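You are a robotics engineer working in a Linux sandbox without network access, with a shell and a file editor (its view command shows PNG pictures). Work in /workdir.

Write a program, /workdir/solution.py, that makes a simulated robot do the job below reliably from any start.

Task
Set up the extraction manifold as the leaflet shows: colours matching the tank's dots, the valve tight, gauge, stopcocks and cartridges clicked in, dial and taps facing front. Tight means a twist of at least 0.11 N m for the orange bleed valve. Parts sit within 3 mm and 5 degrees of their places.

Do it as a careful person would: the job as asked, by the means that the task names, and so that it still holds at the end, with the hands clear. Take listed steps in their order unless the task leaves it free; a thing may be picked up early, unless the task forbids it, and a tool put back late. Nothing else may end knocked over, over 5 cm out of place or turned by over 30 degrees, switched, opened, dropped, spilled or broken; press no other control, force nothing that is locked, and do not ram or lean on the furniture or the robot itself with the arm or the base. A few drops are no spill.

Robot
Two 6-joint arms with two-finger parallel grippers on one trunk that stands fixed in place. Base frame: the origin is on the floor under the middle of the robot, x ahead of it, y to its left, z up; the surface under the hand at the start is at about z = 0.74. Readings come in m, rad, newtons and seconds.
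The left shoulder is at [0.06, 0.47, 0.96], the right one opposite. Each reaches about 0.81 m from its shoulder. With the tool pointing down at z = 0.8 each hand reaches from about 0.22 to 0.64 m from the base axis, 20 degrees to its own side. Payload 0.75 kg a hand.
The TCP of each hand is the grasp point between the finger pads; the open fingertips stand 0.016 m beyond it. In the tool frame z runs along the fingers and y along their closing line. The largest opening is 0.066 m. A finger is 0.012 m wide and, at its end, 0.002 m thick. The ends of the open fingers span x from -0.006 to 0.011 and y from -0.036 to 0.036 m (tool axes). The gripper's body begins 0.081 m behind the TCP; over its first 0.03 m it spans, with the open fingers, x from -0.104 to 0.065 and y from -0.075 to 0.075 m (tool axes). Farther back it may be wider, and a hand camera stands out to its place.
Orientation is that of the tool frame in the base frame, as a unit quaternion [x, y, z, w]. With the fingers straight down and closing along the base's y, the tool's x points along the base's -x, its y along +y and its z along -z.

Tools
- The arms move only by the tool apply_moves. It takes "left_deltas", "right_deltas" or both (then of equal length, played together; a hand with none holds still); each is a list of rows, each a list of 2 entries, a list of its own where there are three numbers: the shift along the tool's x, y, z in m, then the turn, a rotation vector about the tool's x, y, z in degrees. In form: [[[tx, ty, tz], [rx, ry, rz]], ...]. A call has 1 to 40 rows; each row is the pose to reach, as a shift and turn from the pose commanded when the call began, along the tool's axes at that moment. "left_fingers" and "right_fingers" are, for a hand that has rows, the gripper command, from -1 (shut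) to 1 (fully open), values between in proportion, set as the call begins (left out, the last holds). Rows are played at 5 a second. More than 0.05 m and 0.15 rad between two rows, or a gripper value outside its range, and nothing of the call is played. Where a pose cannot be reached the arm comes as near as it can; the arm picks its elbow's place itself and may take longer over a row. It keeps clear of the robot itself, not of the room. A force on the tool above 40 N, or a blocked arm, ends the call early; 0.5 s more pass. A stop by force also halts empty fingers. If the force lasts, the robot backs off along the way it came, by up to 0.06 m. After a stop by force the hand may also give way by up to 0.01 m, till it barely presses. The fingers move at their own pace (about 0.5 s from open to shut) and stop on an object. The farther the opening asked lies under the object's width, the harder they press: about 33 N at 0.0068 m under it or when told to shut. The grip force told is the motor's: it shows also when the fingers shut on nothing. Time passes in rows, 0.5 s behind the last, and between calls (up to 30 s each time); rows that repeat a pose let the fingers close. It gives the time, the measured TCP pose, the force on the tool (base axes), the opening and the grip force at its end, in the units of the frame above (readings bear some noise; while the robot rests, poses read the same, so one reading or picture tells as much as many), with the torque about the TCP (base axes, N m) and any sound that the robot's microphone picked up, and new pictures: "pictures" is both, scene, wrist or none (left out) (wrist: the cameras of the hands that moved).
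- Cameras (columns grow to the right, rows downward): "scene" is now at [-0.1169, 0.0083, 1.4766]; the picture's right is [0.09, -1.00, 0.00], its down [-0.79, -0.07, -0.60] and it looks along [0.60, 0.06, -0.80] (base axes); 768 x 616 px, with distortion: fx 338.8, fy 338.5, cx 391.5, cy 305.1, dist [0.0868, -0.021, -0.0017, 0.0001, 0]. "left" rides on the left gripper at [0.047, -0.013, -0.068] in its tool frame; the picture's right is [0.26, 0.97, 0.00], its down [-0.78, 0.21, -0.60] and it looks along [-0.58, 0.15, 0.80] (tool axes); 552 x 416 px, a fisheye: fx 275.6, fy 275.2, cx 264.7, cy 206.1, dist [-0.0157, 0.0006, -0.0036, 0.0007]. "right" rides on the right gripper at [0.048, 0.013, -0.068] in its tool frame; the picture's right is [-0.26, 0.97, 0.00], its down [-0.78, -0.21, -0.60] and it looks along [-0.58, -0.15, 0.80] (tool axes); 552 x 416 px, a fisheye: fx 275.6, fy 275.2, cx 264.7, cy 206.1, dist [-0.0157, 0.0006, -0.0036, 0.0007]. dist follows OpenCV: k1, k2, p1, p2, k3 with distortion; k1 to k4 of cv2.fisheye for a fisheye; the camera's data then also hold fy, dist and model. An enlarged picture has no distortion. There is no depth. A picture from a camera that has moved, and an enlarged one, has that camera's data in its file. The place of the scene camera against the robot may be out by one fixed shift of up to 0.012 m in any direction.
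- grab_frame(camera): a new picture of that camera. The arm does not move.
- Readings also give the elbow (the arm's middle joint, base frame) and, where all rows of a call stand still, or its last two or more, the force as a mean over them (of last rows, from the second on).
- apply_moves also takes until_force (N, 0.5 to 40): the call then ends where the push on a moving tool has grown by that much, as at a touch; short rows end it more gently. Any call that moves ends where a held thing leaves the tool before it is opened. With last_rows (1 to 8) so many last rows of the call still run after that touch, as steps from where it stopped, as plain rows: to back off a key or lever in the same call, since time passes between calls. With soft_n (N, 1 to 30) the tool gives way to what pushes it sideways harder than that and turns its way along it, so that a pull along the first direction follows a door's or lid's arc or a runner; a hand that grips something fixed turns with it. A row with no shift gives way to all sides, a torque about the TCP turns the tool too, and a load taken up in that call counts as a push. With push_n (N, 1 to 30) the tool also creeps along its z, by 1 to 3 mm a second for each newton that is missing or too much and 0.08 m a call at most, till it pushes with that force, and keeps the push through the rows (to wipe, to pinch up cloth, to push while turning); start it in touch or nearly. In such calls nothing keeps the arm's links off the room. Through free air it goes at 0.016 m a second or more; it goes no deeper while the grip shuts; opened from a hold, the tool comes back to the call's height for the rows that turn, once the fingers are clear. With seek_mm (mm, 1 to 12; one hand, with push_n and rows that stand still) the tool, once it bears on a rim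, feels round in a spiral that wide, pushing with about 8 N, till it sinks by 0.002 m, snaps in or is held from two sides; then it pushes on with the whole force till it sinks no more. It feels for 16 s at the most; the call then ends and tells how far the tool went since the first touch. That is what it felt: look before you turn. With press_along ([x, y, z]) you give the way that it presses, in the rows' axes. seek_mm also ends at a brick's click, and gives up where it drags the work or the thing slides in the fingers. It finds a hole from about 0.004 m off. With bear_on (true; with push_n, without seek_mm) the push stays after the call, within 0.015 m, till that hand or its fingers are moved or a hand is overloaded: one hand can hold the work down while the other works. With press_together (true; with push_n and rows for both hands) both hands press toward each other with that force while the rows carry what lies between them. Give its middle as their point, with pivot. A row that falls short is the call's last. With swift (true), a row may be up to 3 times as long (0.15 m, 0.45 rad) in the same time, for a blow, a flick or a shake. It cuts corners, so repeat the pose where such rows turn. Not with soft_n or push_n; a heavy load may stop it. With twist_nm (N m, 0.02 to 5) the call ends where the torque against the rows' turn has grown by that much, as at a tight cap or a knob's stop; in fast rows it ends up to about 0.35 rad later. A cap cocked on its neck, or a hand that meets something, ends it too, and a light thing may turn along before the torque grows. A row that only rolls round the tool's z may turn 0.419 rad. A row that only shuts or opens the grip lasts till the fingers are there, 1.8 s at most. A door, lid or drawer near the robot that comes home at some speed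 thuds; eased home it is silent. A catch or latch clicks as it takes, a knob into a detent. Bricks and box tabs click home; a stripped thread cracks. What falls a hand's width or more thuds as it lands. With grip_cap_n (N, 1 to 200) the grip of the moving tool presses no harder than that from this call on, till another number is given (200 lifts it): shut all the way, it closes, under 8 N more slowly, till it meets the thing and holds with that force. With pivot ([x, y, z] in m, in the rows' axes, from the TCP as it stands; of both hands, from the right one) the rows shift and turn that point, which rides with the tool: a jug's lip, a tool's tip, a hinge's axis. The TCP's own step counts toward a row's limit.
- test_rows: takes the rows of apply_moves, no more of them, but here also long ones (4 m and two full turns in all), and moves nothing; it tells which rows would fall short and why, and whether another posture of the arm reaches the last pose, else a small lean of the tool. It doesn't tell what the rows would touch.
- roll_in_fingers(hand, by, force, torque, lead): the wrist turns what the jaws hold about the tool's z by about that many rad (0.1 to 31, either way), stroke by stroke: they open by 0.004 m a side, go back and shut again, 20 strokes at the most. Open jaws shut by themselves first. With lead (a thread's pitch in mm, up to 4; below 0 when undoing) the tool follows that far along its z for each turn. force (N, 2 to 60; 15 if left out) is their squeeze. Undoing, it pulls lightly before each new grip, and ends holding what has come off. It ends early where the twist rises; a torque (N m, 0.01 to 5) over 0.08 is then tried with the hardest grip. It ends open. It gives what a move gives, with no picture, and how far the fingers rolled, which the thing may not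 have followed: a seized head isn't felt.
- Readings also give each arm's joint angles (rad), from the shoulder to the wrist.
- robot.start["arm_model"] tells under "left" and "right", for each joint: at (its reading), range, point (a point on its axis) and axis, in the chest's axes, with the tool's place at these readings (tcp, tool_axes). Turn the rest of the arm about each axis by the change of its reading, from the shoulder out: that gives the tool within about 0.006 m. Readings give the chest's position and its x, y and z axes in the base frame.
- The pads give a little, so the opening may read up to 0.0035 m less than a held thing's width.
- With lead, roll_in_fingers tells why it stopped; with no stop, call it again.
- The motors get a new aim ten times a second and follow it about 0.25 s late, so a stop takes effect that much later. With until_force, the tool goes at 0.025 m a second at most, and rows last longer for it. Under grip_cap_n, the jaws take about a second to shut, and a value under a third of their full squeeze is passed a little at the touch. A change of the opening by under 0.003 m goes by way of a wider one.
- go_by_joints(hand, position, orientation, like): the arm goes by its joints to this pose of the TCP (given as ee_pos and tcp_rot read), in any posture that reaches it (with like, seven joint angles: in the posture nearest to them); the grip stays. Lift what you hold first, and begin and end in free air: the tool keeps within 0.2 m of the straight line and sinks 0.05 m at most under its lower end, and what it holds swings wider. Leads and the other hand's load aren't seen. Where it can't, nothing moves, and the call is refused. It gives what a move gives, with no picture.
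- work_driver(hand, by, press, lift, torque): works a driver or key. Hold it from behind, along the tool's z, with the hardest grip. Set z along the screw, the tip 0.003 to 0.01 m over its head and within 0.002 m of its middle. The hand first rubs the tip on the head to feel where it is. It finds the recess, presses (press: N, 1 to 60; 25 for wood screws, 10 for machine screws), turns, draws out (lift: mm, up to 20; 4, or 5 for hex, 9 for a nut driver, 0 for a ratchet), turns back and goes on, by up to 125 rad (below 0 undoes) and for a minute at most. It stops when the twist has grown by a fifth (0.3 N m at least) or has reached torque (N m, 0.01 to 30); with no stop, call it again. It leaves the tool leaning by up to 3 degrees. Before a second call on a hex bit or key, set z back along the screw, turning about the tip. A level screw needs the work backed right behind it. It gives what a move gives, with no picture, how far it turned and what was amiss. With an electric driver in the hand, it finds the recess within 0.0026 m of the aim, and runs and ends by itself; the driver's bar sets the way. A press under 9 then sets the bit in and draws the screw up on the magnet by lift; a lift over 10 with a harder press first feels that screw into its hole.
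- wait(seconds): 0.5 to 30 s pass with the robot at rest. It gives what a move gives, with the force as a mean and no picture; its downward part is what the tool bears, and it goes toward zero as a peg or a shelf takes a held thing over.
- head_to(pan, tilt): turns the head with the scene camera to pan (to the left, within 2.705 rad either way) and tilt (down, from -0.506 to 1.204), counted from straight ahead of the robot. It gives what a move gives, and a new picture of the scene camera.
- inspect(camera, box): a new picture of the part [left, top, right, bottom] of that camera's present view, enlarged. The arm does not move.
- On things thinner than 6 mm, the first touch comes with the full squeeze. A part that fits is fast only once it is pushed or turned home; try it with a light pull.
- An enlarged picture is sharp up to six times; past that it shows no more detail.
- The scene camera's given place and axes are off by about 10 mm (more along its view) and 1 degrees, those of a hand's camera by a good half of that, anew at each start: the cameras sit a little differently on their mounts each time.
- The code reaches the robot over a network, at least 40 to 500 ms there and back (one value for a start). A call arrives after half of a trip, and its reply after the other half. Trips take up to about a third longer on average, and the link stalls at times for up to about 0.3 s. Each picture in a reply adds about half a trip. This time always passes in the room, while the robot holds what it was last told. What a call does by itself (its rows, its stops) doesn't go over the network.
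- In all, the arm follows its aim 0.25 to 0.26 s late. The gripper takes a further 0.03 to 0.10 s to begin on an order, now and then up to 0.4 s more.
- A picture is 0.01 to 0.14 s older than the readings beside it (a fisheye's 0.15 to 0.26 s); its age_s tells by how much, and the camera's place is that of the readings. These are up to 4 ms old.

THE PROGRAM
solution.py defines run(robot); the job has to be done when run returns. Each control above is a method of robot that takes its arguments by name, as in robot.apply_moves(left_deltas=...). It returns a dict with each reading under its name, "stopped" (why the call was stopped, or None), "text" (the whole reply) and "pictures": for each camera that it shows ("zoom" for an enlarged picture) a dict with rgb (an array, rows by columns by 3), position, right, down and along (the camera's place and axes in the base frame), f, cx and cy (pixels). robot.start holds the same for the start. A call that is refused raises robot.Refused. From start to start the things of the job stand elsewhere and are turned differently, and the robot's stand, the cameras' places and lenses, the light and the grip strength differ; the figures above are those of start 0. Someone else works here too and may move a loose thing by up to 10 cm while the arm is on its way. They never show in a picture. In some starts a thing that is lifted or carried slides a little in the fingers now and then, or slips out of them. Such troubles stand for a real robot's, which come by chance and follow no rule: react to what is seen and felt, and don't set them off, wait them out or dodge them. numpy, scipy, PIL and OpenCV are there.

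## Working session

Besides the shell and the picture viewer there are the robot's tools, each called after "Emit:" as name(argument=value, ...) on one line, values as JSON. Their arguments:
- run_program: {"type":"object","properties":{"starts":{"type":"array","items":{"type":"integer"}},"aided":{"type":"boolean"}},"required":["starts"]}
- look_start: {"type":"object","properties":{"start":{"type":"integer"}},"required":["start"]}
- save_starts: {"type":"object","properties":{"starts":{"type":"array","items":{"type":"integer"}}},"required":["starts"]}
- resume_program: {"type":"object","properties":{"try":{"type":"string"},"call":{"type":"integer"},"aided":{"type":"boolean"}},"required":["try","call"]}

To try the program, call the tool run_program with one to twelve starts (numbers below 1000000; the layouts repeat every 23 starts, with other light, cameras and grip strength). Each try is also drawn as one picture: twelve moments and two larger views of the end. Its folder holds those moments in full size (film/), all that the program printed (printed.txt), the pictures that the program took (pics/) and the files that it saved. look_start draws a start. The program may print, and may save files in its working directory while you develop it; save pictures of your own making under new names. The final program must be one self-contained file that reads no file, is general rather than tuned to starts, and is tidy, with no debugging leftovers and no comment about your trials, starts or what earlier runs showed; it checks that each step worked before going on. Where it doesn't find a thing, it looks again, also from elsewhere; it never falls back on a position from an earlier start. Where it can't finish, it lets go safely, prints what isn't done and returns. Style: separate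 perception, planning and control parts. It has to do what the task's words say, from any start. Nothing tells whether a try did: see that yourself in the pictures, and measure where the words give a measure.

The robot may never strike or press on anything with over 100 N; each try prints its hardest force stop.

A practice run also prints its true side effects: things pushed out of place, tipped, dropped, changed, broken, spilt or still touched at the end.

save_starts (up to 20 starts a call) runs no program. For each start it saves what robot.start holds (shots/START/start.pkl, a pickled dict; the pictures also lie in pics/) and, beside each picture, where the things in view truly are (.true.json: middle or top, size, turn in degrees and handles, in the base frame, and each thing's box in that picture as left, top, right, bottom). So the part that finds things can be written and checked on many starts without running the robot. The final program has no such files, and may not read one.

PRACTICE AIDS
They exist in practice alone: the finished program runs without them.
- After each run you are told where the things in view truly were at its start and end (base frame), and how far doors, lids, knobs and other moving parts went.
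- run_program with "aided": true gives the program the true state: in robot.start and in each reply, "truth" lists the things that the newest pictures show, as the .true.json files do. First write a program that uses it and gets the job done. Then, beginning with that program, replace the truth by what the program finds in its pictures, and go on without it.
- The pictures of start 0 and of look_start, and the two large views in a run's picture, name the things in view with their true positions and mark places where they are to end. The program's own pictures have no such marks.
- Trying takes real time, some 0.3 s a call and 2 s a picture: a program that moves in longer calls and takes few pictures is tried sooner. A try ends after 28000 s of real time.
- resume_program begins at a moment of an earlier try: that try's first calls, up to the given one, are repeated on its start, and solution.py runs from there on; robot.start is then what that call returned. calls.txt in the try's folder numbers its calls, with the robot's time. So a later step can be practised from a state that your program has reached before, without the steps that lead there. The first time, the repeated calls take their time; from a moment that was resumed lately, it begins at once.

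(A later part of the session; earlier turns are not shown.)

```bash
cd /workdir; cut -c1-400 runs/003_start0/printed.txt | sed -n '1,22p;38,90p'; head -5 runs/003_start0/calls.txt; ls runs/003_start0/pics; python3 - <<'EOF'
import cv2, numpy as np, glob
fs=sorted(glob.glob('/workdir/runs/003_start0/pics/*.png'))[3:]
ims=[cv2.imread(f) for f in fs]
print([(f[-13:],i.shape) for f,i in zip(fs,ims)])
EOF
```

```text
/workdir/runs/003_start0 2 3.13.15 (main, Aug  5 2026, 12:25:43) [GCC 15.3.0]
t: 2.3
left_ee_pos: [0.3503, 0.3014, 0.9747]
left_tcp_rot: [-0.001, 1.0, 0.005, -0.011]
left_ft_force: [11.3, -6.9, 2.9]
left_wrist_torque: [0.27, 0.27, 0.0]
left_gripper_width: 0.066
left_grasp_force: 0.0
left_joint angles: [0.525, -0.019, 0.0, 1.883, 0.002, 1.304, 0.525]
left_elbow: [0.1057, 0.4436, 1.2606]
right_ee_pos: [0.301, -0.1859, 1.0789]
right_tcp_rot: [-0.001, 1.0, -0.003, -0.003]
right_ft_force: [1.0, 3.2, 1.8]
right_wrist_torque: [-0.17, 0.04, -0.01]
right_gripper_width: 0.066
right_grasp_force: 0.1
right_joint angles: [0.866, 0.052, 0.0, 1.443, 0.003, 1.655, 0.864]
right_elbow: [0.1081, -0.4118, 1.2563]
left joints allow a turn about the tool's z of: [3.491, -2.443]
chest position: [-0.0, 0.0, 0.9603]
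chest axes: [[1.0, 0.0, 0.0], [0.0, 1.0, 0.0], [0.0, 0.0, 1.0]]
head pan, tilt: [0.093, 0.923] 1.0075433254241943
right_wrist_torque: [-0.16, 0.05, 0.02]
right_gripper_width: 0.066
right_grasp_force: 0.0
right_joint angles: [0.866, 0.052, 0.0, 1.445, 0.003, 1.655, 0.864]
right_elbow: [0.1081, -0.4118, 1.2563]
chest position: [-0.0, 0.0, 0.9603]
chest axes: [[1.0, 0.0, 0.0], [0.0, 1.0, 0.0], [0.0, 0.0, 1.0]]
head pan, tilt: [0.093, 0.923] 0.6764817237854004
{'stopped': None, 'text': 'right hand would fall short: row 1, 2 (row 1: the arm is stretched; short by 0.18 m and 0.0 rad; another posture of the arm reaches the last pose)', 'right hand would fall short': 'row 1, 2 (row 1: the arm is stretched; short by 0.18 m and 0.0 rad; another posture of the arm reaches the last pose)', 'pictures': {}}
[0.001, 0, 0] [0.3498, 0.3028, 0.9747] [-0.002, 1.0, 0.005, -0.011] [10.3, -6.5, 2.4] [0.522, -0.024, 0.0, 1.888, 0.003, 1.302, 0.524] 4.9
[0.001, 0, 0] [0.3486, 0.3035, 0.9755] [-0.002, 1.0, 0.004, -0.01] [11.3, -6.2, 1.9] [0.522, -0.03, 0.0, 1.894, 0.003, 1.302, 0.524] 5.7
[0.001, 0, 0] [0.3471, 0.3035, 0.975] [-0.001, 1.0, 0.005, -0.011] [12.0, -6.8, 1.6] [0.524, -0.033, 0.0, 1.899, 0.003, 1.302, 0.524] 6.6
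[0.001, 0, 0] [0.3465, 0.3032, 0.9764] [-0.001, 1.0, 0.003, -0.01] [11.8, -6.2, 1.4] [0.525, -0.038, 0.0, 1.899, 0.003, 1.302, 0.525] 7.5
[0.001, 0, 0] [0.3449, 0.3036, 0.9775] [-0.001, 1.0, 0.003, -0.009] [11.8, -6.3, 1.5] [0.527, -0.044, 0.0, 1.904, 0.003, 1.302, 0.527] 8.4
[0.001, 0, 0] [0.3435, 0.3029, 0.9767] [-0.001, 1.0, 0.003, -0.009] [12.1, -6.2, 1.4] [0.531, -0.045, 0.0, 1.908, 0.003, 1.302, 0.531] 9.2
[0.001, 0, 0] [0.3433, 0.303, 0.9775] [-0.001, 1.0, 0.003, -0.009] [11.9, -6.0, 1.3] [0.531, -0.049, 0.0, 1.908, 0.003, 1.302, 0.531] 10.0
[0.001, 0, 0] [0.3423, 0.3025, 0.9774] [-0.001, 1.0, 0.003, -0.009] [12.0, -5.6, 0.8] [0.532, -0.049, 0.0, 1.909, 0.003, 1.302, 0.534] 10.9
[-0.001, 0, 0] [0.3422, 0.3026, 0.9774] [-0.001, 1.0, 0.003, -0.009] [9.3, -5.1, -2.1] [0.534, -0.051, 0.0, 1.911, 0.003, 1.302, 0.534] 11.7
[-0.001, 0, 0] [0.342, 0.3026, 0.9775] [-0.001, 1.0, 0.003, -0.009] [4.5, -2.1, -2.6] [0.534, -0.051, 0.0, 1.911, 0.003, 1.302, 0.534] 12.6
[-0.001, 0, 0] [0.342, 0.3026, 0.9776] [-0.001, 1.0, 0.003, -0.009] [4.4, -2.2, -2.8] [0.534, -0.051, 0.0, 1.911, 0.003, 1.302, 0.534] 13.4
[-0.001, 0, 0] [0.342, 0.3026, 0.9777] [-0.001, 1.0, 0.003, -0.009] [-0.1, -0.3, -3.9] [0.534, -0.051, 0.0, 1.911, 0.003, 1.302, 0.534] 14.2
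[-0.001, 0, 0] [0.3422, 0.3027, 0.9778] [-0.001, 1.0, 0.003, -0.009] [1.5, -2.0, -1.5] [0.532, -0.051, 0.0, 1.909, 0.003, 1.302, 0.532] 15.1
[-0.001, 0, 0] [0.3427, 0.3034, 0.9778] [-0.002, 1.0, 0.003, -0.009] [-1.5, 0.5, -2.1] [0.531, -0.051, 0.0, 1.909, 0.003, 1.302, 0.532] 15.9
[-0.001, 0, 0] [0.3429, 0.3034, 0.9779] [-0.002, 1.0, 0.003, -0.009] [-4.3, 2.8, -4.3] [0.531, -0.051, 0.0, 1.909, 0.003, 1.302, 0.532] 16.7
[-0.001, 0, 0] [0.3436, 0.3039, 0.9785] [-0.002, 1.0, 0.003, -0.008] [-6.2, 2.6, -4.0] [0.527, -0.051, 0.0, 1.908, 0.003, 1.302, 0.529] 17.6
[0, 0.001, 0] [0.3441, 0.304, 0.9789] [-0.002, 1.0, 0.003, -0.007] [-5.7, 1.6, -4.6] [0.527, -0.051, 0.0, 1.906, 0.003, 1.302, 0.527] 18.4
[0, 0.001, 0] [0.3451, 0.3058, 0.9789] [-0.002, 1.0, 0.002, -0.007] [-4.2, 2.2, -3.5] [0.52, -0.051, 0.0, 1.906, 0.003, 1.302, 0.522] 19.2
[0, 0.001, 0] [0.3459, 0.3069, 0.9791] [-0.002, 1.0, 0.002, -0.007] [-1.9, 0.2, -2.3] [0.517, -0.051, 0.0, 1.906, 0.003, 1.302, 0.518] 20.1
[0, 0.001, 0] [0.346, 0.3069, 0.9792] [-0.002, 1.0, 0.002, -0.007] [-2.0, 0.0, -2.4] [0.517, -0.051, 0.0, 1.904, 0.003, 1.302, 0.518] 21.0
[0, 0.001, 0] [0.3466, 0.3074, 0.9793] [-0.002, 1.0, 0.002, -0.007] [-0.2, -1.8, -1.1] [0.513, -0.051, 0.0, 1.904, 0.003, 1.302, 0.515] 21.8
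[0, 0.001, 0] [0.3472, 0.3085, 0.9793] [-0.002, 1.0, 0.002, -0.006] [-2.3, -0.8, -4.2] [0.51, -0.051, 0.0, 1.904, 0.003, 1.302, 0.511] 22.6
[0, 0.001, 0] [0.3475, 0.3092, 0.9794] [-0.002, 1.0, 0.002, -0.006] [4.5, -3.8, 0.6] [0.508, -0.052, 0.0, 1.904, 0.003, 1.302, 0.508] 23.5
[0, 0.001, 0] [0.3475, 0.3093, 0.9794] [-0.002, 1.0, 0.002, -0.007] [4.4, -2.9, 0.5] [0.508, -0.052, 0.0, 1.904, 0.003, 1.302, 0.508] 24.3
[0, -0.001, 0] [0.3474, 0.3093, 0.9794] [-0.002, 1.0, 0.002, -0.007] [3.2, -2.6, 0.0] [0.508, -0.052, 0.0, 1.904, 0.003, 1.302, 0.508] 25.2
[0, -0.001, 0] [0.3474, 0.3094, 0.9793] [-0.002, 1.0, 0.002, -0.007] [7.1, -3.9, 3.5] [0.506, -0.052, 0.0, 1.906, 0.003, 1.302, 0.508] 26.0
[0, -0.001, 0] [0.3471, 0.3092, 0.9793] [-0.001, 1.0, 0.002, -0.007] [3.9, -1.1, 1.4] [0.508, -0.052, 0.0, 1.906, 0.003, 1.302, 0.508] 26.9
[0, -0.001, 0] [0.347, 0.3089, 0.9792] [-0.001, 1.0, 0.002, -0.007] [3.4, -1.1, 0.2] [0.51, -0.052, 0.0, 1.906, 0.003, 1.302, 0.51] 27.7
[0, -0.001, 0] [0.3463, 0.3077, 0.9791] [-0.001, 1.0, 0.002, -0.007] [-1.0, 1.0, 0.3] [0.513, -0.052, 0.0, 1.906, 0.003, 1.302, 0.513] 28.5
[0, -0.001, 0] [0.3463, 0.3076, 0.9792] [-0.001, 1.0, 0.002, -0.007] [-3.2, 2.9, -0.9] [0.513, -0.052, 0.0, 1.906, 0.003, 1.302, 0.513] 29.4
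[0, -0.001, 0] [0.3456, 0.3057, 0.9796] [-0.002, 1.0, 0.002, -0.006] [-7.3, 5.3, -5.7] [0.52, -0.052, 0.0, 1.904, 0.005, 1.302, 0.52] 30.2
[0, -0.001, 0] [0.3455, 0.3047, 0.9797] [-0.002, 1.0, 0.001, -0.006] [-7.1, 5.4, -4.3] [0.522, -0.052, 0.0, 1.904, 0.005, 1.302, 0.522] 31.1
[0, 0, 0.001] [0.3457, 0.3044, 0.98] [-0.001, 1.0, 0.001, -0.005] [-8.6, 5.3, -4.2] [0.522, -0.052, 0.0, 1.902, 0.005, 1.302, 0.524] 31.9
[0, 0, 0.001] [0.3459, 0.3043, 0.9802] [-0.001, 1.0, 0.001, -0.005] [-6.9, 4.0, -0.3] [0.522, -0.052, 0.0, 1.901, 0.005, 1.302, 0.524] 32.8
[0, 0, 0.001] [0.3462, 0.3043, 0.9804] [-0.001, 1.0, 0.001, -0.005] [-5.7, 3.6, -0.5] [0.522, -0.052, 0.0, 1.901, 0.005, 1.302, 0.524] 33.6
[0, 0, 0.001] [0.3469, 0.3038, 0.9801] [-0.001, 1.0, 0.0, -0.003] [-4.2, 3.0, 1.5] [0.522, -0.051, 0.0, 1.901, 0.005, 1.297, 0.524] 34.4
[0, 0, 0.001] [0.3478, 0.3031, 0.9799] [-0.001, 1.0, -0.002, -0.002] [0.3, 0.7, 5.1] [0.522, -0.051, 0.0, 1.901, 0.005, 1.292, 0.524] 35.3
[0, 0, 0.001] [0.3483, 0.3027, 0.9797] [-0.001, 1.0, -0.003, 0.0] [3.1, -1.2, 6.7] [0.524, -0.051, 0.0, 1.901, 0.005, 1.288, 0.524] 36.1
[0, 0, 0.001] [0.3483, 0.303, 0.9786] [-0.001, 1.0, -0.003, 0.001] [1.4, -0.3, 6.7] [0.524, -0.049, 0.0, 1.904, 0.005, 1.285, 0.524] 37.0
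[0, 0, 0.001] [0.3485, 0.3028, 0.9779] [-0.001, 1.0, -0.003, 0.001] [3.0, -0.5, 6.5] [0.524, -0.049, 0.0, 1.906, 0.005, 1.281, 0.524] 37.8
[0, 0, -0.001] [0.3483, 0.3029, 0.9776] [-0.001, 1.0, -0.003, 0.0] [0.9, -1.5, 3.9] [0.524, -0.047, 0.0, 1.906, 0.005, 1.281, 0.524] 38.6
[0, 0, -0.001] [0.3483, 0.3031, 0.9774] [-0.002, 1.0, -0.003, 0.0] [2.4, -1.7, 2.3] [0.522, -0.047, 0.0, 1.908, 0.005, 1.281, 0.524] 39.5
[0, 0, -0.001] [0.3483, 0.3036, 0.9771] [-0.002, 1.0, -0.003, 0.0] [0.5, -1.3, 0.4] [0.522, -0.047, 0.0, 1.908, 0.005, 1.281, 0.524] 40.3
[0, 0, -0.001] [0.3473, 0.304, 0.9772] [-0.002, 1.0, -0.001, -0.003] [-2.7, 1.6, -2.0] [0.522, -0.047, 0.0, 1.908, 0.005, 1.286, 0.524] 41.2
1 2.3 s apply_moves
2 3.9 s wait
3 4.0 s test_rows
4 4.9 s apply_moves
5 5.7 s apply_moves
000_left.json
000_left.png
000_right.json
000_right.png
000_scene.json
000_scene.png
059_zoom.json
059_zoom.png
060_zoom.json
060_zoom.png
061_zoom.json
061_zoom.png
062_left.json
062_left.png
064_zoom.json
064_zoom.png
066_zoom.json
066_zoom.png
[('/059_zoom.png', (614, 768, 3)), ('/060_zoom.png', (614, 768, 3)), ('/061_zoom.png', (552, 552, 3)), ('/062_left.png', (416, 552, 3)), ('/064_zoom.png', (552, 552, 3)), ('/066_zoom.png', (614, 768, 3))]
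```

```bash
cd /workdir; cat > dev/mont.py <<'EOF'
#!/usr/bin/env python3
"""mont.py out cols height files... : montage"""
import sys, cv2, numpy as np, os
def mont(ims, cols, h, labels=None):
    out=[]
    for k,im in enumerate(ims):
        s=h/im.shape[0]
        im=cv2.resize(im,None,fx=s,fy=s,interpolation=cv2.INTER_AREA if s<1 else cv2.INTER_CUBIC)
        im=np.ascontiguousarray(im)
        if labels: cv2.putText(im,labels[k],(3,14),0,0.45,(0,0,0),3); cv2.putText(im,labels[k],(3,14),0,0.45,(0,255,255),1)
        out.append(im)
    rows=[np.hstack([o[:h] if o.shape[0]>=h else np.pad(o,((0,h-o.shape[0]),(0,0),(0,0))) for o in out[i:i+cols]]) for i in range(0,len(out),cols)]
    w=max(r.shape[1] for r in rows)
    return np.vstack([np.pad(r,((0,0),(0,w-r.shape[1]),(0,0))) for r in rows])
if __name__=='__main__':
    fs=sys.argv[4:]
    cv2.imwrite(sys.argv[1],mont([cv2.imread(f) for f in fs],int(sys.argv[2]),int(sys.argv[3]),[os.path.basename(f)[:-4] for f in fs]))
EOF
P=runs/003_start0/pics; python3 dev/mont.py /tmp/m.png 3 552 $P/059_zoom.png $P/061_zoom.png $P/064_zoom.png $P/066_zoom.png $P/062_left.png; cat $P/061_zoom.json
```

```text
{"position": [0.3, 0.2908, 1.0472], "right": [-0.2595, 0.9657, 0.0063], "down": [0.7832, 0.2066, 0.5864], "along": [0.5651, 0.1571, -0.8099], "f": 293.4, "cx": 252.4, "cy": 278.4, "age_s": 0.195}
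```

View /tmp/m.png

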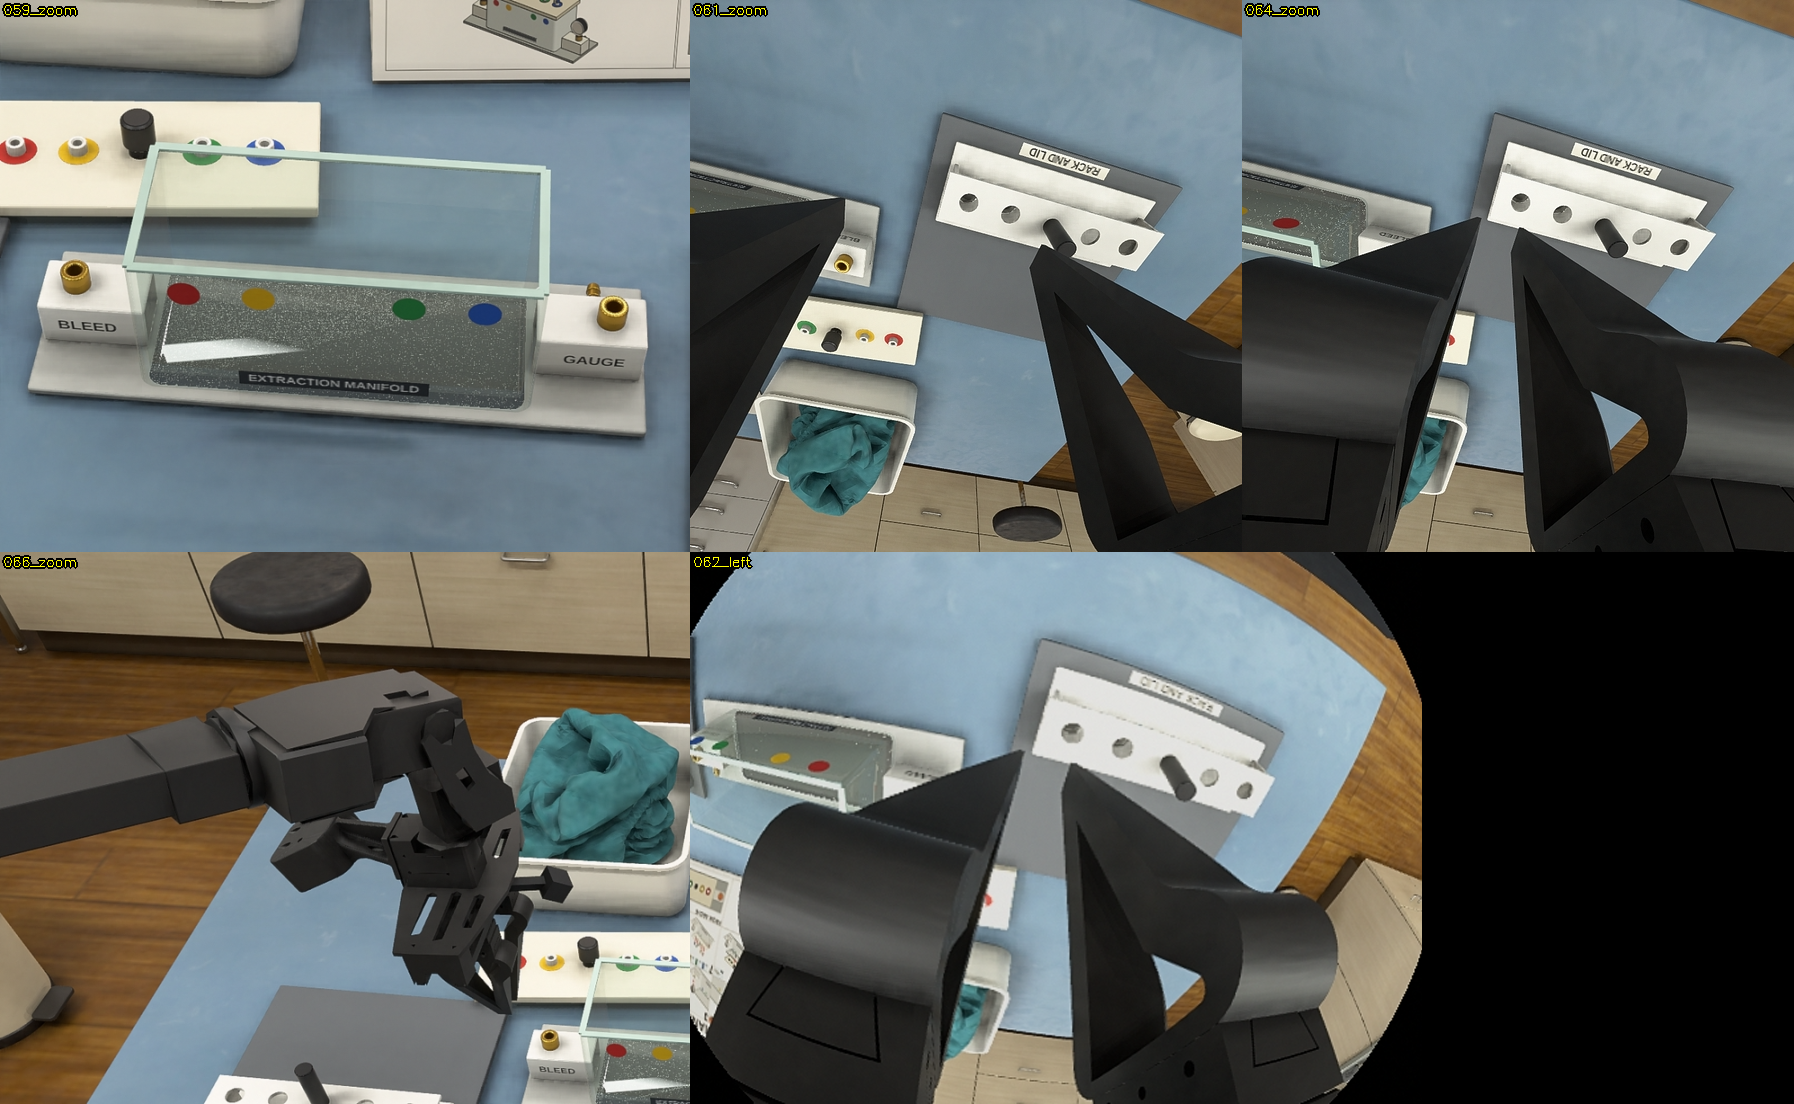

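```bash
mkdir -p /workdir/dev/src && cd /workdir; cat > dev/src/a_geom.py <<'EOF'
"""Sets up the extraction manifold as its leaflet shows.

The parts of this file: geometry, shapes, perception, planning, control, and the job itself.
Lengths are in metres and angles in radians; a pose is a 4 x 4 matrix.
"""
import itertools
import math

import cv2
import numpy as np
from scipy.spatial.transform import Rotation

cv2.setNumThreads(1)

# ======================================================================================
# Geometry
# ======================================================================================

MM = 1e-3
DEG = math.pi / 180
EX, EY, EZ = np.eye(3)


def unit(v):
    v = np.asarray(v, float)
    return v / np.maximum(np.linalg.norm(v, axis=-1, keepdims=True), 1e-12)


def norm(v):
    return float(np.linalg.norm(v))


def wrap(angle):
    return (angle + math.pi) % (2 * math.pi) - math.pi


def angle_between(a, b):
    return math.acos(min(1.0, max(-1.0, float(unit(a) @ unit(b)))))


def skew(v):
    return np.array([[0, -v[2], v[1]], [v[2], 0, -v[0]], [-v[1], v[0], 0]], float)


def rot(vector):
    """Rotation matrix of a rotation vector."""
    return cv2.Rodrigues(np.asarray(vector, float))[0]


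def rotvec(matrix):
    return Rotation.from_matrix(matrix).as_rotvec()


def rot_x(a):
    c, s = math.cos(a), math.sin(a)
    return np.array([[1, 0, 0], [0, c, -s], [0, s, c]])


def rot_y(a):
    c, s = math.cos(a), math.sin(a)
    return np.array([[c, 0, s], [0, 1, 0], [-s, 0, c]])


def rot_z(a):
    c, s = math.cos(a), math.sin(a)
    return np.array([[c, -s, 0], [s, c, 0], [0, 0, 1]])


def pose(position=(0, 0, 0), rotation=None):
    out = np.eye(4)
    out[:3, 3] = position
    if rotation is not None:
        out[:3, :3] = rotation
    return out


def inv(T):
    return pose(-T[:3, :3].T @ T[:3, 3], T[:3, :3].T)


def apply(T, points):
    return np.asarray(points, float) @ T[:3, :3].T + T[:3, 3]


def shifted(T, shift):
    return pose(T[:3, 3] + shift, T[:3, :3])


def nudged(T, step):
    """T after a shift and a turn (six numbers) in its own axes."""
    return T @ pose(step[:3], rot(step[3:]))


def step_between(A, B):
    """The six numbers with which nudged takes A to B."""
    D = inv(A) @ B
    return np.r_[D[:3, 3], rotvec(D[:3, :3])]


def frame_along(z, x_hint=EX):
    """A rotation with the given z axis and its x axis as near to the hint as can be."""
    z = unit(z)
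    x = x_hint - (x_hint @ z) * z
    if norm(x) < 1e-6:
        x = np.cross(z, EY if abs(z[1]) < 0.9 else EZ)
    x = unit(x)
    return np.column_stack([x, np.cross(z, x), z])


class Chain:
    """Kinematics of one arm. Joints: waist, shoulder, elbow, forearm roll, wrist pitch, wrist roll."""

    UPPER = np.array([0.06, 0.0, 0.3])
    FORE = 0.3
    HAND = 0.2
    TOOL_AXES = np.array([[0.0, 0, 1], [0, 1, 0], [-1, 0, 0]])
    USED = [0, 1, 3, 4, 5, 6]

    def __init__(self, model, chest):
        self.shoulder = np.array(model['point'][1]) + chest
        self.sign = 1.0 if model['axis'][0][2] > 0 else -1.0
        self.limits = np.array(model['range'])[self.USED]

    def links(self, q):
        """The joints' places and axes, and the tool's pose."""
        s = self.sign
        R1 = rot_z(s * q[0])
        R2 = R1 @ rot_y(q[1])
        R3 = R2 @ rot_y(q[2] - math.pi / 2)
        R4 = R3 @ rot_x(s * q[3])
        R5 = R4 @ rot_y(q[4])
        R6 = R5 @ rot_x(s * q[5])
        elbow = self.shoulder + R2 @ self.UPPER
        wrist = elbow + R3[:, 0] * self.FORE
        points = np.array([self.shoulder, self.shoulder, elbow, wrist, wrist, wrist])
        axes = np.array([s * EZ, R1[:, 1], R1[:, 1], s * R3[:, 0], R4[:, 1], s * R5[:, 0]])
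        return points, axes, pose(wrist + R6[:, 0] * self.HAND, R6 @ self.TOOL_AXES)

    def forward(self, q):
        return self.links(q)[2]

    def jacobian(self, q):
        """Shift and turn of the tool, in base axes, for each joint's turn."""
        points, axes, tool = self.links(q)
        return np.vstack([np.cross(axes, tool[:3, 3] - points).T, axes.T])

    def inverse(self, T, near=None, margin=0.0):
        """Joint angles for a tool pose with the elbow up, or None where it is out of reach."""
        w = T[:3, 3] - self.HAND * T[:3, 2] - self.shoulder
        upper = math.hypot(self.UPPER[0], self.UPPER[2])
        lean = math.atan2(self.UPPER[0], self.UPPER[2])
        reach = math.sqrt(w @ w)
        c = (reach ** 2 - upper ** 2 - self.FORE ** 2) / (2 * upper * self.FORE)
        if abs(c) >= 1:
            return None
        bend = math.acos(c)
        rise = math.atan2(w[2], math.hypot(w[0], w[1])) + math.atan2(self.FORE * math.sin(bend), upper + self.FORE * c)
        heading = math.atan2(w[1], w[0])
        q2, q3 = math.pi / 2 - lean - rise, bend + lean
        M = (rot_z(heading) @ rot_y(q2 + q3 - math.pi / 2)).T @ T[:3, :3] @ self.TOOL_AXES.T
        q5 = math.acos(min(1.0, max(-1.0, M[0, 0])))
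        q4, q6 = math.atan2(M[1, 0], -M[2, 0]), math.atan2(M[0, 1], M[0, 2])
        s = self.sign
        both = [np.array([s * heading, q2, q3, s * q4, q5, s * q6]),
                np.array([s * heading, q2, q3, s * wrap(q4 + math.pi), -q5, s * wrap(q6 + math.pi)])]
        q = both[0] if near is None else min(both, key=lambda b: abs(b[3] - near[3]) + abs(b[4] - near[4]))
        if (q < self.limits[:, 0] + margin).any() or (q > self.limits[:, 1] - margin).any():
            return None
        return q

EOF
cat > dev/explore.py <<'EOF'
import sys, pickle, time
sys.path.insert(0,'/workdir/dev/src')
from a_geom import *
CAM={'left':pose([0.047,-0.013,-0.068],np.array([[0.26,0.97,0],[-0.78,0.21,-0.6],[-0.58,0.15,0.8]]).T),
     'right':pose([0.048,0.013,-0.068],np.array([[-0.26,0.97,0],[-0.78,-0.21,-0.6],[-0.58,-0.15,0.8]]).T)}
def rpose(r,s): return pose(r[s+'_ee_pos'],Rotation.from_quat(r[s+'_tcp_rot']).as_matrix())
def toolR(heading,tilt,roll=0):
    return rot_z(heading)@rot_y(-tilt)@np.diag([-1.,1,-1])@rot_z(roll)
class X:
    def __init__(s,robot):
        s.robot=robot; s.r=robot.start
        st=pickle.load(open('/workdir/shots/0/start.pkl','rb'))
        s.ch={k:Chain(st['arm_model'][k],np.array([0,0,0.96])) for k in ('left','right')}
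        s.cmd={k:rpose(s.r,k) for k in s.ch}
        s.log=[]
    def gbj(s,h,T):
        s.r=s.robot.go_by_joints(hand=h,position=list(T[:3,3]),orientation=list(Rotation.from_matrix(T[:3,:3]).as_quat())); s.cmd[h]=T.copy(); return s.r
    def move(s,h,T,hold=1,step=0.03,**kw):
        d=step_between(s.cmd[h],T); n=int(max(1,math.ceil(norm(d[:3])/step),math.ceil(norm(d[3:])/0.13)))
        rows=[[list(d[:3]*i/n),list(d[3:]*i/n/DEG)] for i in list(range(1,n+1))+[n]*hold]
        s.r=s.robot.apply_moves(**{h+'_deltas':rows},**kw); s.cmd[h]=T.copy()
        if s.r['stopped']: print('STOP',s.r['stopped'])
        return s.r
    def zoom(s,cam,pt,rad,tag=''):
        """rad in m around pt"""
        if cam=='scene':
            p=s.scene; C=pose(p['position'],np.array([p['right'],p['down'],p['along']]).T)
        else: C=rpose(s.r,cam)@CAM[cam]
        c=apply(inv(C),pt); 
        if cam=='scene':
            u,v=p['cx']+p['f']*c[0]/c[2],p['cy']+p['f']*c[1]/c[2]; k=1+p['dist'][0]*((c[0]/c[2])**2+(c[1]/c[2])**2); u=p['cx']+(u-p['cx'])*k; v=p['cy']+(v-p['cy'])*k
            w=p['f']*rad/c[2]; box=[u-w,v-w*0.8,u+w,v+w*0.8]; W,H=768,616
        else:
            th=math.atan2(math.hypot(c[0],c[1]),c[2]); d=unit(c[:2]); u,v=264.7+275.6*th*d[0],206.1+275.6*th*d[1]
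            w=275.6*math.atan(rad/norm(c)); box=[u-w,v-w,u+w,v+w]; W,H=552,416
        box=[int(np.clip(b,0,m)) for b,m in zip(box,(W,H,W,H))]
        r=s.robot.inspect(camera=cam,box=box); p=r['pictures']['zoom']
        s.log.append(dict(cam=cam,pic=p,tag=tag,box=box,r={k:v for k,v in s.r.items() if k not in('pictures','text')},cmd={k:v.copy() for k,v in s.cmd.items()}))
        return p
    def look(s,h,pt,dist,heading,tilt,roll=0,aim=(-0.12,0.0,0.0),**kw):
        """put pt at dist from camera, along a direction a little off the fingers"""
        R=toolR(heading,tilt,roll); C=CAM[h]
        d=unit(np.array([aim[0],aim[1],1.0]))
        T=pose(np.array(pt)-R@(C[:3,3]+d*dist),R)
        if s.ch[h].inverse(T,margin=0.05) is None: print('unreach',h,pt,dist,heading,tilt); return False
        s.move(h,T,hold=2,**kw); return True
    def save(s): pickle.dump(s.log,open('log.pkl','wb'))
EOF
cat > /tmp/t.py <<'EOF'
import sys; sys.path.insert(0,'/workdir/dev')
from explore import *
st=pickle.load(open('/workdir/shots/0/start.pkl','rb'))
for k in ('left','right'):
    m=st['arm_model'][k]; c=Chain(m,np.array([0,0,0.96])); q=np.array(m['at'])[c.USED]
    T=c.forward(q); print(T.round(4), m['tcp'], c.inverse(T)-q)
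    q2=q+np.array([.1,.2,-.1,.5,.3,-1]); print(c.inverse(c.forward(q2))-q2)
    print(step_between(T,rpose(st,k)).round(4))
    p=st['pictures'][k]; C=pose(p['position'],np.array([p['right'],p['down'],p['along']]).T); print((inv(rpose(st,k))@C).round(4))
for s in range(12):
    st=pickle.load(open(f'/workdir/shots/{s}/start.pkl','rb'))
    for k in ('left','right'):
        p=st['pictures'][k]; C=pose(p['position'],np.array([p['right'],p['down'],p['along']]).T); M=inv(rpose(st,k))@C
        print(s,k,(M[:3,3]*1000).round(1),M[:3,2].round(3),M[:3,0].round(3),p['f'],p['cx'],p['cy'],p['rgb'].shape[:2],end=' | ')
    print(st['pictures']['scene']['rgb'].shape[:2])
EOF
python3 /tmp/t.py
```

```text
[[-1.000e+00  4.000e-04 -9.600e-03  3.479e-01]
 [ 2.000e-04  9.999e-01  1.120e-02  6.310e-02]
 [ 9.600e-03  1.110e-02 -9.999e-01  9.766e-01]
 [ 0.000e+00  0.000e+00  0.000e+00  1.000e+00]] [0.3478, 0.0634, 0.017] [ 0.00000000e+00 -1.11022302e-16  4.44089210e-16 -2.25514052e-17
 -4.44089210e-16 -1.11022302e-16]
[ 0.00000000e+00  0.00000000e+00 -3.33066907e-16  0.00000000e+00
  2.22044605e-16  2.08166817e-16]
[ 0.0002  0.0001 -0.0003  0.0012 -0.0016 -0.0003]
[[ 0.2564 -0.7768 -0.5752  0.0468]
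 [ 0.9666  0.2046  0.1544 -0.0134]
 [-0.0022 -0.5956  0.8033 -0.0686]
 [ 0.      0.      0.      1.    ]]
[[-1.     -0.0021 -0.0065  0.3017]
 [-0.0021  1.     -0.0071 -0.1859]
 [ 0.0065 -0.0071 -1.      1.0788]
 [ 0.      0.      0.      1.    ]] [0.3015, -0.1862, 0.1191] [ 0.00000000e+00  3.46944695e-17 -6.66133815e-16 -2.81892565e-18
  6.66133815e-16  1.11022302e-16]
[-1.11022302e-16  2.22044605e-16  2.22044605e-16 -1.11022302e-16
 -4.44089210e-16 -3.33066907e-16]
[ 0.0002 -0.0003 -0.0003  0.0009 -0.0005  0.0001]
[[-0.2568 -0.776  -0.576   0.0479]
 [ 0.9665 -0.2067 -0.1521  0.0116]
 [-0.0011 -0.5957  0.8032 -0.0677]
 [ 0.      0.      0.      1.    ]]
0 left [ 46.8 -13.4 -68.6] [-0.575  0.154  0.803] [ 0.256  0.967 -0.002] 275.6 264.7 206.1 (416, 552) | 0 right [ 47.9  11.6 -67.7] [-0.576 -0.152  0.803] [-0.257  0.967 -0.001] 275.6 264.7 206.1 (416, 552) | (616, 768)
1 left [ 47.6 -11.7 -68.5] [-0.577  0.153  0.802] [0.258 0.966 0.002] 275.6 264.7 206.1 (416, 552) | 1 right [ 46.9  13.3 -67.9] [-0.577 -0.153  0.802] [-0.256  0.967  0.001] 275.6 264.7 206.1 (416, 552) | (616, 768)
2 left [ 46.9 -13.  -68.4] [-0.576  0.154  0.803] [ 0.257  0.967 -0.001] 275.6 264.7 206.1 (416, 552) | 2 right [ 47.4  12.1 -67.9] [-0.576 -0.153  0.803] [-0.257  0.966  0.   ] 275.6 264.7 206.1 (416, 552) | (616, 768)
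3 left [ 47.  -13.  -68.1] [-0.578  0.152  0.802] [0.257 0.966 0.002] 275.6 264.7 206.1 (416, 552) | 3 right [ 47.5  11.8 -67.7] [-0.576 -0.154  0.803] [-0.256  0.967  0.001] 275.6 264.7 206.1 (416, 552) | (616, 768)
4 left [ 47.  -13.5 -68.5] [-0.578  0.153  0.801] [0.257 0.966 0.001] 275.6 264.7 206.1 (416, 552) | 4 right [ 47.8  11.3 -67.7] [-0.577 -0.153  0.802] [-0.255  0.967  0.   ] 275.6 264.7 206.1 (416, 552) | (616, 768)
5 left [ 47.7 -12.9 -68.1] [-0.577  0.154  0.802] [0.258 0.966 0.   ] 275.6 264.7 206.1 (416, 552) | 5 right [ 47.5  12.1 -68.2] [-0.577 -0.152  0.803] [-0.256  0.967 -0.001] 275.6 264.7 206.1 (416, 552) | (616, 768)
6 left [ 48.  -13.  -68.3] [-0.575  0.154  0.803] [0.259 0.966 0.   ] 275.6 264.7 206.1 (416, 552) | 6 right [ 48.3  12.9 -67.6] [-0.577 -0.152  0.803] [-0.255  0.967 -0.   ] 275.6 264.7 206.1 (416, 552) | (616, 768)
7 left [ 46.9 -12.2 -68.2] [-0.578  0.151  0.802] [0.254 0.967 0.001] 275.6 264.7 206.1 (416, 552) | 7 right [ 46.9  12.6 -67.8] [-0.577 -0.154  0.802] [-0.258  0.966 -0.   ] 275.6 264.7 206.1 (416, 552) | (616, 768)
8 left [ 48.  -12.2 -68. ] [-0.576  0.152  0.803] [0.256 0.967 0.001] 275.6 264.7 206.1 (416, 552) | 8 right [ 47.5  13.9 -67.8] [-0.576 -0.154  0.803] [-0.257  0.966  0.001] 275.6 264.7 206.1 (416, 552) | (616, 768)
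9 left [ 48.  -13.2 -68.1] [-0.575  0.153  0.804] [ 0.256  0.967 -0.001] 275.6 264.7 206.1 (416, 552) | 9 right [ 48.3  12.5 -67.7] [-0.577 -0.154  0.802] [-0.258  0.966 -0.   ] 275.6 264.7 206.1 (416, 552) | (616, 768)
10 left [ 48.1 -12.6 -68.1] [-0.577  0.154  0.802] [ 0.255  0.967 -0.001] 275.6 264.7 206.1 (416, 552) | 10 right [ 48.2  13.1 -68. ] [-0.578 -0.152  0.802] [-0.257  0.966 -0.001] 275.6 264.7 206.1 (416, 552) | (616, 768)
11 left [ 47.6 -12.3 -68.2] [-0.577  0.153  0.802] [0.256 0.967 0.   ] 275.6 264.7 206.1 (416, 552) | 11 right [ 46.6  12.6 -68. ] [-0.576 -0.153  0.803] [-0.258  0.966 -0.   ] 275.6 264.7 206.1 (416, 552) | (616, 768)
```

```bash
cd /workdir; cat > /tmp/t.py <<'EOF'
import json, numpy as np
p=json.load(open('runs/003_start0/pics/059_zoom.json')); print(p)
def hit(u,v,z):
    u*=614/552; v*=614/552
    d=np.array(p['along'])+np.array(p['right'])*(u-p['cx'])/p['f']+np.array(p['down'])*(v-p['cy'])/p['f']
    o=np.array(p['position']); return (o+d*(z-o[2])/d[2]).round(4)
for n,u,v,z in [('baseFL',28,392,.74),('baseFR',646,436,.74),('baseBR',640,290,.748),('baseBL',63,252,.748),('bleed',75,270,.795),('gauge',614,305,.795),('rimFL',123,266,.86),('rimFR',548,293,.86),('rimBL',150,145,.86),('rimBR',549,168,.86),('knob',137,118,.786)]: print(n,hit(u,v,z))
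EOF
python3 /tmp/t.py
```

```text
{'position': [-0.1169, 0.0083, 1.4766], 'right': [0.0915, -0.9958, 0.0], 'down': [-0.7948, -0.073, -0.6025], 'along': [0.6, 0.0551, -0.7981], 'f': 1741.9, 'cx': 366.1, 'cy': 448.1, 'age_s': 0.024}
baseFL [0.4286 0.2376 0.74  ]
baseFR [ 0.4297 -0.1261  0.74  ]
baseBR [ 0.5352 -0.1243  0.748 ]
baseBL [0.5339 0.2361 0.748 ]
bleed [0.4786 0.2117 0.795 ]
gauge [ 0.4803 -0.1006  0.795 ]
rimFL [0.4269 0.1676 0.86  ]
rimFR [ 0.4285 -0.0561  0.86  ]
rimBL [0.5187 0.168  0.86  ]
rimBR [ 0.5209 -0.056   0.86  ]
knob [0.6187 0.1994 0.786 ]
```

```bash
cd /workdir; cat > solution.py <<'EOF'
import sys; sys.path.insert(0,'/workdir/dev')
from explore import *
def run(robot):
    x=X(robot); x.scene=robot.start['pictures']['scene']
    tank=np.array([0.483,0.055,0.80])
    x.gbj('left',pose([0.25,0.45,1.05],toolR(0,0.2)))
    x.gbj('right',pose([0.25,-0.45,1.05],toolR(0,0.2)))
    x.zoom('scene',tank,0.2,'tank'); x.zoom('scene',[0.62,0.2,0.77],0.16,'lid'); x.zoom('scene',[0.39,0.41,0.79],0.16,'rack'); x.zoom('scene',[0.47,-0.27,0.78],0.16,'tray')
    for h,sg in (('left',-1),('right',1)):
        for (hd,tl,rl,ds) in [(0,0,0,.28),(0.8,0,0,.3),(0.8,0.5,0,.28),(0.8,0.9,0,.3),(0,0.5,0,.3),(1.4,0.5,0,.3),(0.8,0.2,1.0,.28),(0.8,0.2,-1.0,.28),(0.8,0.0,2.6,.33),(0.8,0.5,2.6,.33),(0.8,0.2,0,.28),(0,0,0,.28)]:
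            R=toolR(sg*hd,tl,sg*rl)
            if x.look(h,tank,ds,sg*hd,tl,sg*rl,aim=(-0.3,0,0)):
                x.zoom(h,tank,0.22,'tank')
                print(h,hd,tl,rl,x.r[h+'_ee_pos'],x.r[h+'_joint angles'])
        x.move(h,pose([0.3,-sg*0.4,1.05],toolR(0,0.2)))
    x.save()
EOF
python3 - <<'EOF'
import sys; sys.path.insert(0,'/workdir/dev')
from explore import *
st=pickle.load(open('/workdir/shots/0/start.pkl','rb'))
tank=np.array([0.483,0.055,0.80])
for h,sg in (('left',-1),('right',1)):
    ch=Chain(st['arm_model'][h],np.array([0,0,0.96]))
    for (hd,tl,rl,ds) in [(0,0,0,.28),(0.8,0,0,.3),(0.8,0.5,0,.28),(0.8,0.9,0,.3),(0,0.5,0,.3),(1.4,0.5,0,.3),(0.8,0.2,1.0,.28),(0.8,0.2,-1.0,.28),(0.8,0.0,2.6,.33),(0.8,0.5,2.6,.33),(0.8,0.2,0,.28),(0,0,0,.28)]:
        R=toolR(sg*hd,tl,sg*rl); d=unit([-0.3,0,1]); T=pose(tank-R@(CAM[h][:3,3]+d*ds),R)
        q=ch.inverse(T,margin=0.05); print(h,T[:3,3].round(3),None if q is None else q.round(2))
EOF
```

```text
left [0.45  0.068 1.   ] None
left [0.465 0.092 1.019] None
left [0.405 0.154 0.96 ] [ 0.73  0.12  1.85  0.06  0.68 -0.11]
left [0.356 0.205 0.906] [ 0.69 -0.03  2.48  2.74  0.23 -2.82]
left [0.343 0.068 0.974] [ 1.13  0.33  1.5  -0.5   1.14  1.31]
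left [0.472 0.195 0.974] [ 0.43  0.3   1.54  0.47  1.05 -1.16]
left [0.42  0.089 0.99 ] [ 0.81  0.45  1.18 -0.    1.31  1.01]
left [0.476 0.113 0.995] [ 0.7   0.55  1.    0.02  1.39 -1.1 ]
left [0.481 0.005 1.048] None
left [0.395 0.094 1.034] [ 0.85  0.17  1.52 -0.03  0.95  2.66]
left [0.442 0.116 0.99 ] [ 0.74  0.44  1.2   0.01  1.3  -0.06]
left [0.45  0.068 1.   ] None
right [0.451 0.042 1.   ] None
right [0.466 0.019 1.019] None
right [ 0.406 -0.043  0.96 ] [ 0.91  0.37  1.47 -0.07  0.8   0.15]
right [ 0.356 -0.094  0.906] [ 0.95  0.18  2.19 -2.34  0.17  2.44]
right [0.344 0.042 0.974] [ 1.22  0.73  0.81 -0.47  1.43  1.25]
right [ 0.472 -0.084  0.974] [ 0.63  0.49  1.23  0.39  1.07 -0.89]
right [0.421 0.021 0.991] None
right [ 0.475 -0.002  0.995] None
right [0.481 0.104 1.048] None
right [0.395 0.015 1.034] [ 1.    0.5   1.03 -0.1   1.13  2.82]
right [ 0.442 -0.005  0.99 ] [ 0.89  0.97  0.24 -0.02  1.73  0.08]
right [0.451 0.042 1.   ] None
```

```bash
cd /workdir; cat > solution.py <<'EOF'
import sys; sys.path.insert(0,'/workdir/dev')
from explore import *
def run(robot):
    x=X(robot); x.scene=robot.start['pictures']['scene']
    tank=np.array([0.483,0.055,0.80])
    x.gbj('left',pose([0.25,0.45,1.05],toolR(0,0.2)))
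    x.gbj('right',pose([0.25,-0.45,1.05],toolR(0,0.2)))
    x.zoom('scene',tank,0.2,'tank'); x.zoom('scene',[0.62,0.2,0.77],0.16,'lid'); x.zoom('scene',[0.39,0.41,0.79],0.16,'rack'); x.zoom('scene',[0.47,-0.27,0.78],0.16,'tray')
    for h,sg in (('left',-1),('right',1)):
        for (px,py,pz,hd,tl,rl) in [(.35,.06,.98,0,0,0),(.35,.06,.98,0,.4,0),(.38,.12,.95,.8,.5,0),(.42,.15,1.0,.8,.2,0),(.47,.195,.974,1.4,.5,0),(.42,.09,.99,.8,.2,1),(.44,.13,.99,.8,.2,-1),(.395,.094,1.03,.8,.5,2.6),(.37,.18,.93,.8,.75,0),(.3,.06,.92,.3,.6,0),(.3,.06,1.05,0,.3,0),(.35,.06,.98,0,0,0)]:
            T=pose([px,-sg*py+(0.0 if sg<0 else 0.02),pz],toolR(sg*hd,tl,sg*rl))
            if x.ch[h].inverse(T,margin=0.05) is None: print('unreach',h,px,py); continue
            x.move(h,T,hold=2)
            x.zoom(h,tank,0.22,'tank')
            print(h,hd,tl,rl,x.r[h+'_ee_pos'],x.r[h+'_joint angles'])
        if h=='left':
            for hd,tl in ((-0.4,0.3),(-0.4,0.8),(0.4,0.5)):
                if x.look(h,[0.624,0.205,0.76],0.22,hd,tl,aim=(-0.3,0,0)): x.zoom(h,[0.624,0.205,0.76],0.13,'lid')
            for hd,tl in ((-0.2,0.2),(-0.2,0.7),(-1.0,0.6)):
                if x.look(h,[0.387,0.41,0.79],0.22,hd,tl,aim=(-0.3,0,0)): x.zoom(h,[0.387,0.41,0.79],0.13,'rack')
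        else:
            for hd,tl in ((0.4,0.0),(0.4,0.7),(1.2,0.6)):
                for n,p,r in (('stop',[0.379,-0.18,0.766],0.025),('valve',[0.437,-0.211,0.765],0.025),('gauge',[0.43,-0.319,0.78],0.04),('cart',[0.515,-0.201,0.759],0.05),('tube',[0.558,-0.192,0.787],0.05)):
                    if x.look(h,p,0.19,hd,tl,aim=(-0.3,0,0)): x.zoom(h,p,r*1.3,n)
        x.move(h,pose([0.3,-sg*0.4,1.05],toolR(0,0.2)))
    x.save()
EOF
```

```text
(no output)
```

Emit:
run_program(starts=[0])

```text
start 0: the program crashed; ended at 44 s after 36 calls; force stops 0; side effects: none; picture: runs/004_start0/film.png
truly, at the start (base frame, m): white tube rack middle [0.387, 0.41, 0.794], turned -91.0 degrees; cream manifold lid middle [0.624, 0.205, 0.764], turned -85.0 degrees; red collection tube middle [0.551, -0.299, 0.787], turned -94.0 degrees; yellow collection tube middle [0.558, -0.192, 0.787], turned -94.0 degrees; green collection tube middle [0.547, -0.353, 0.787], turned -94.0 degrees; blue collection tube middle [0.554, -0.245, 0.787], turned -94.0 degrees; red stopcock middle [0.376, -0.234, 0.766], turned -94.0 degrees; red extraction cartridge middle [0.487, -0.349, 0.786], turned -94.0 degrees; yellow stopcock middle [0.369, -0.342, 0.766], turned -94.0 degrees; yellow extraction cartridge middle [0.491, -0.295, 0.786], turned -94.0 degrees; green stopcock middle [0.379, -0.18, 0.766], turned -94.0 degrees; green extraction cartridge middle [0.494, -0.242, 0.786], turned -94.0 degrees; blue stopcock middle [0.394, -0.292, 0.765], turned 147.0 degrees; blue extraction cartridge middle [0.515, -0.201, 0.759], turned -57.0 degrees; vacuum gauge middle [0.43, -0.319, 0.78], turned -94.0 degrees; orange bleed valve middle [0.437, -0.211, 0.765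], turned -94.0 degrees
truly, at the end (base frame, m): white tube rack middle [0.387, 0.41, 0.794], turned -91.0 degrees; cream manifold lid middle [0.624, 0.205, 0.764], turned -85.0 degrees; red collection tube middle [0.551, -0.299, 0.787], turned -94.0 degrees; yellow collection tube middle [0.558, -0.192, 0.787], turned -94.0 degrees; green collection tube middle [0.547, -0.353, 0.787], turned -94.0 degrees; blue collection tube middle [0.554, -0.245, 0.787], turned -94.0 degrees; red stopcock middle [0.376, -0.234, 0.766], turned -94.0 degrees; red extraction cartridge middle [0.487, -0.349, 0.786], turned -94.0 degrees; yellow stopcock middle [0.369, -0.342, 0.766], turned -94.0 degrees; yellow extraction cartridge middle [0.491, -0.295, 0.786], turned -94.0 degrees; green stopcock middle [0.379, -0.18, 0.766], turned -94.0 degrees; green extraction cartridge middle [0.494, -0.242, 0.786], turned -94.0 degrees; blue stopcock middle [0.394, -0.292, 0.765], turned 147.0 degrees; blue extraction cartridge middle [0.515, -0.201, 0.759], turned -57.0 degrees; vacuum gauge middle [0.43, -0.319, 0.78], turned -94.0 degrees; orange bleed valve middle [0.437, -0.211, 0.765], turned -94.0 degrees
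left 0 0 0 [0.3502, 0.066, 0.9735] [0.949, 0.52, 0.0, 1.108, -0.005, 1.527, 0.951]
left 0 0.4 0 [0.3502, 0.0609, 0.9598] [1.089, 0.419, 0.0, 1.367, -0.367, 1.232, 1.182]
left 0.8 0.5 0 [0.3786, 0.12, 0.9338] [0.843, 0.188, 0.0, 1.833, -0.044, 0.661, 0.072]
left 0.8 0.2 0 [0.4169, 0.1506, 0.9933] [0.726, 0.298, 0.0, 1.405, 0.012, 1.257, -0.073]
left 1.4 0.5 0 [0.4702, 0.1945, 0.9703] [0.435, 0.302, 0.0, 1.548, 0.464, 1.045, -1.152]
left 0.8 0.2 1 [0.4195, 0.094, 0.9819] [0.808, 0.452, 0.0, 1.203, 0.0, 1.304, 1.004]
left 0.8 0.2 -1 [0.4396, 0.1292, 0.9686] [0.726, 0.443, 0.0, 1.26, 0.014, 1.286, -1.072]
left 0.8 0.5 2.6 [0.4043, 0.0994, 1.0022] [0.862, 0.243, 0.0, 1.506, -0.12, 0.979, -3.058]
left 0.8 0.75 0 [0.4028, 0.0991, 1.0008] [0.871, 0.239, 0.0, 1.518, -0.14, 0.969, -3.058]
left 0.3 0.6 0 [0.4061, 0.103, 1.0] [0.853, 0.232, 0.0, 1.532, -0.122, 0.951, -3.06]
left 0 0.3 0 [0.3217, 0.1823, 1.0687] [0.826, -0.34, 0.0, 2.075, 0.019, 0.653, -2.911]
left 0 0 0 [0.3385, 0.1547, 1.0171] [0.908, -0.234, 0.0, 2.307, -1.196, 0.138, -1.656]
Traceback (most recent call last):
  File "solution.py", line 18, in run
    if x.look(h,[0.624,0.205,0.76],0.22,hd,tl,aim=(-0.3,0,0)): x.zoom(h,[0.624,0.205,0.76],0.13,'lid')
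                                                               ~~~~~~^^^^^^^^^^^^^^^^^^^^^^^^^^^^^^^^^
  File "/workdir/dev/explore.py", line 37, in zoom
    r=s.robot.inspect(camera=cam,box=box); p=r['pictures']['zoom']
Refused: the box must be [left, top, right, bottom]
```

```bash
cd /workdir; cat > dev/showlog.py <<'EOF'
import sys,pickle,cv2
sys.path.insert(0,'/workdir/dev')
from mont import mont
L=pickle.load(open(sys.argv[1],'rb'))
idx=eval(sys.argv[2]) if len(sys.argv)>2 else range(len(L))
cv2.imwrite('/tmp/m.png',mont([L[i]['pic']['rgb'][:,:,::-1] for i in idx],int(sys.argv[3]),int(sys.argv[4]),[f"{i} {L[i]['cam']} {L[i]['tag']}" for i in idx]))
EOF
python3 dev/showlog.py $(ls -d runs/*/ | tail -1)log.pkl "range(len(L))" 8 240
```

```text
Traceback (most recent call last):
  File "/workdir/dev/showlog.py", line 4, in <module>
    L=pickle.load(open(sys.argv[1],'rb'))
                  ~~~~^^^^^^^^^^^^^^^^^^
FileNotFoundError: [Errno 2] No such file or directory: 'runs/004_start0/log.pkl'
```

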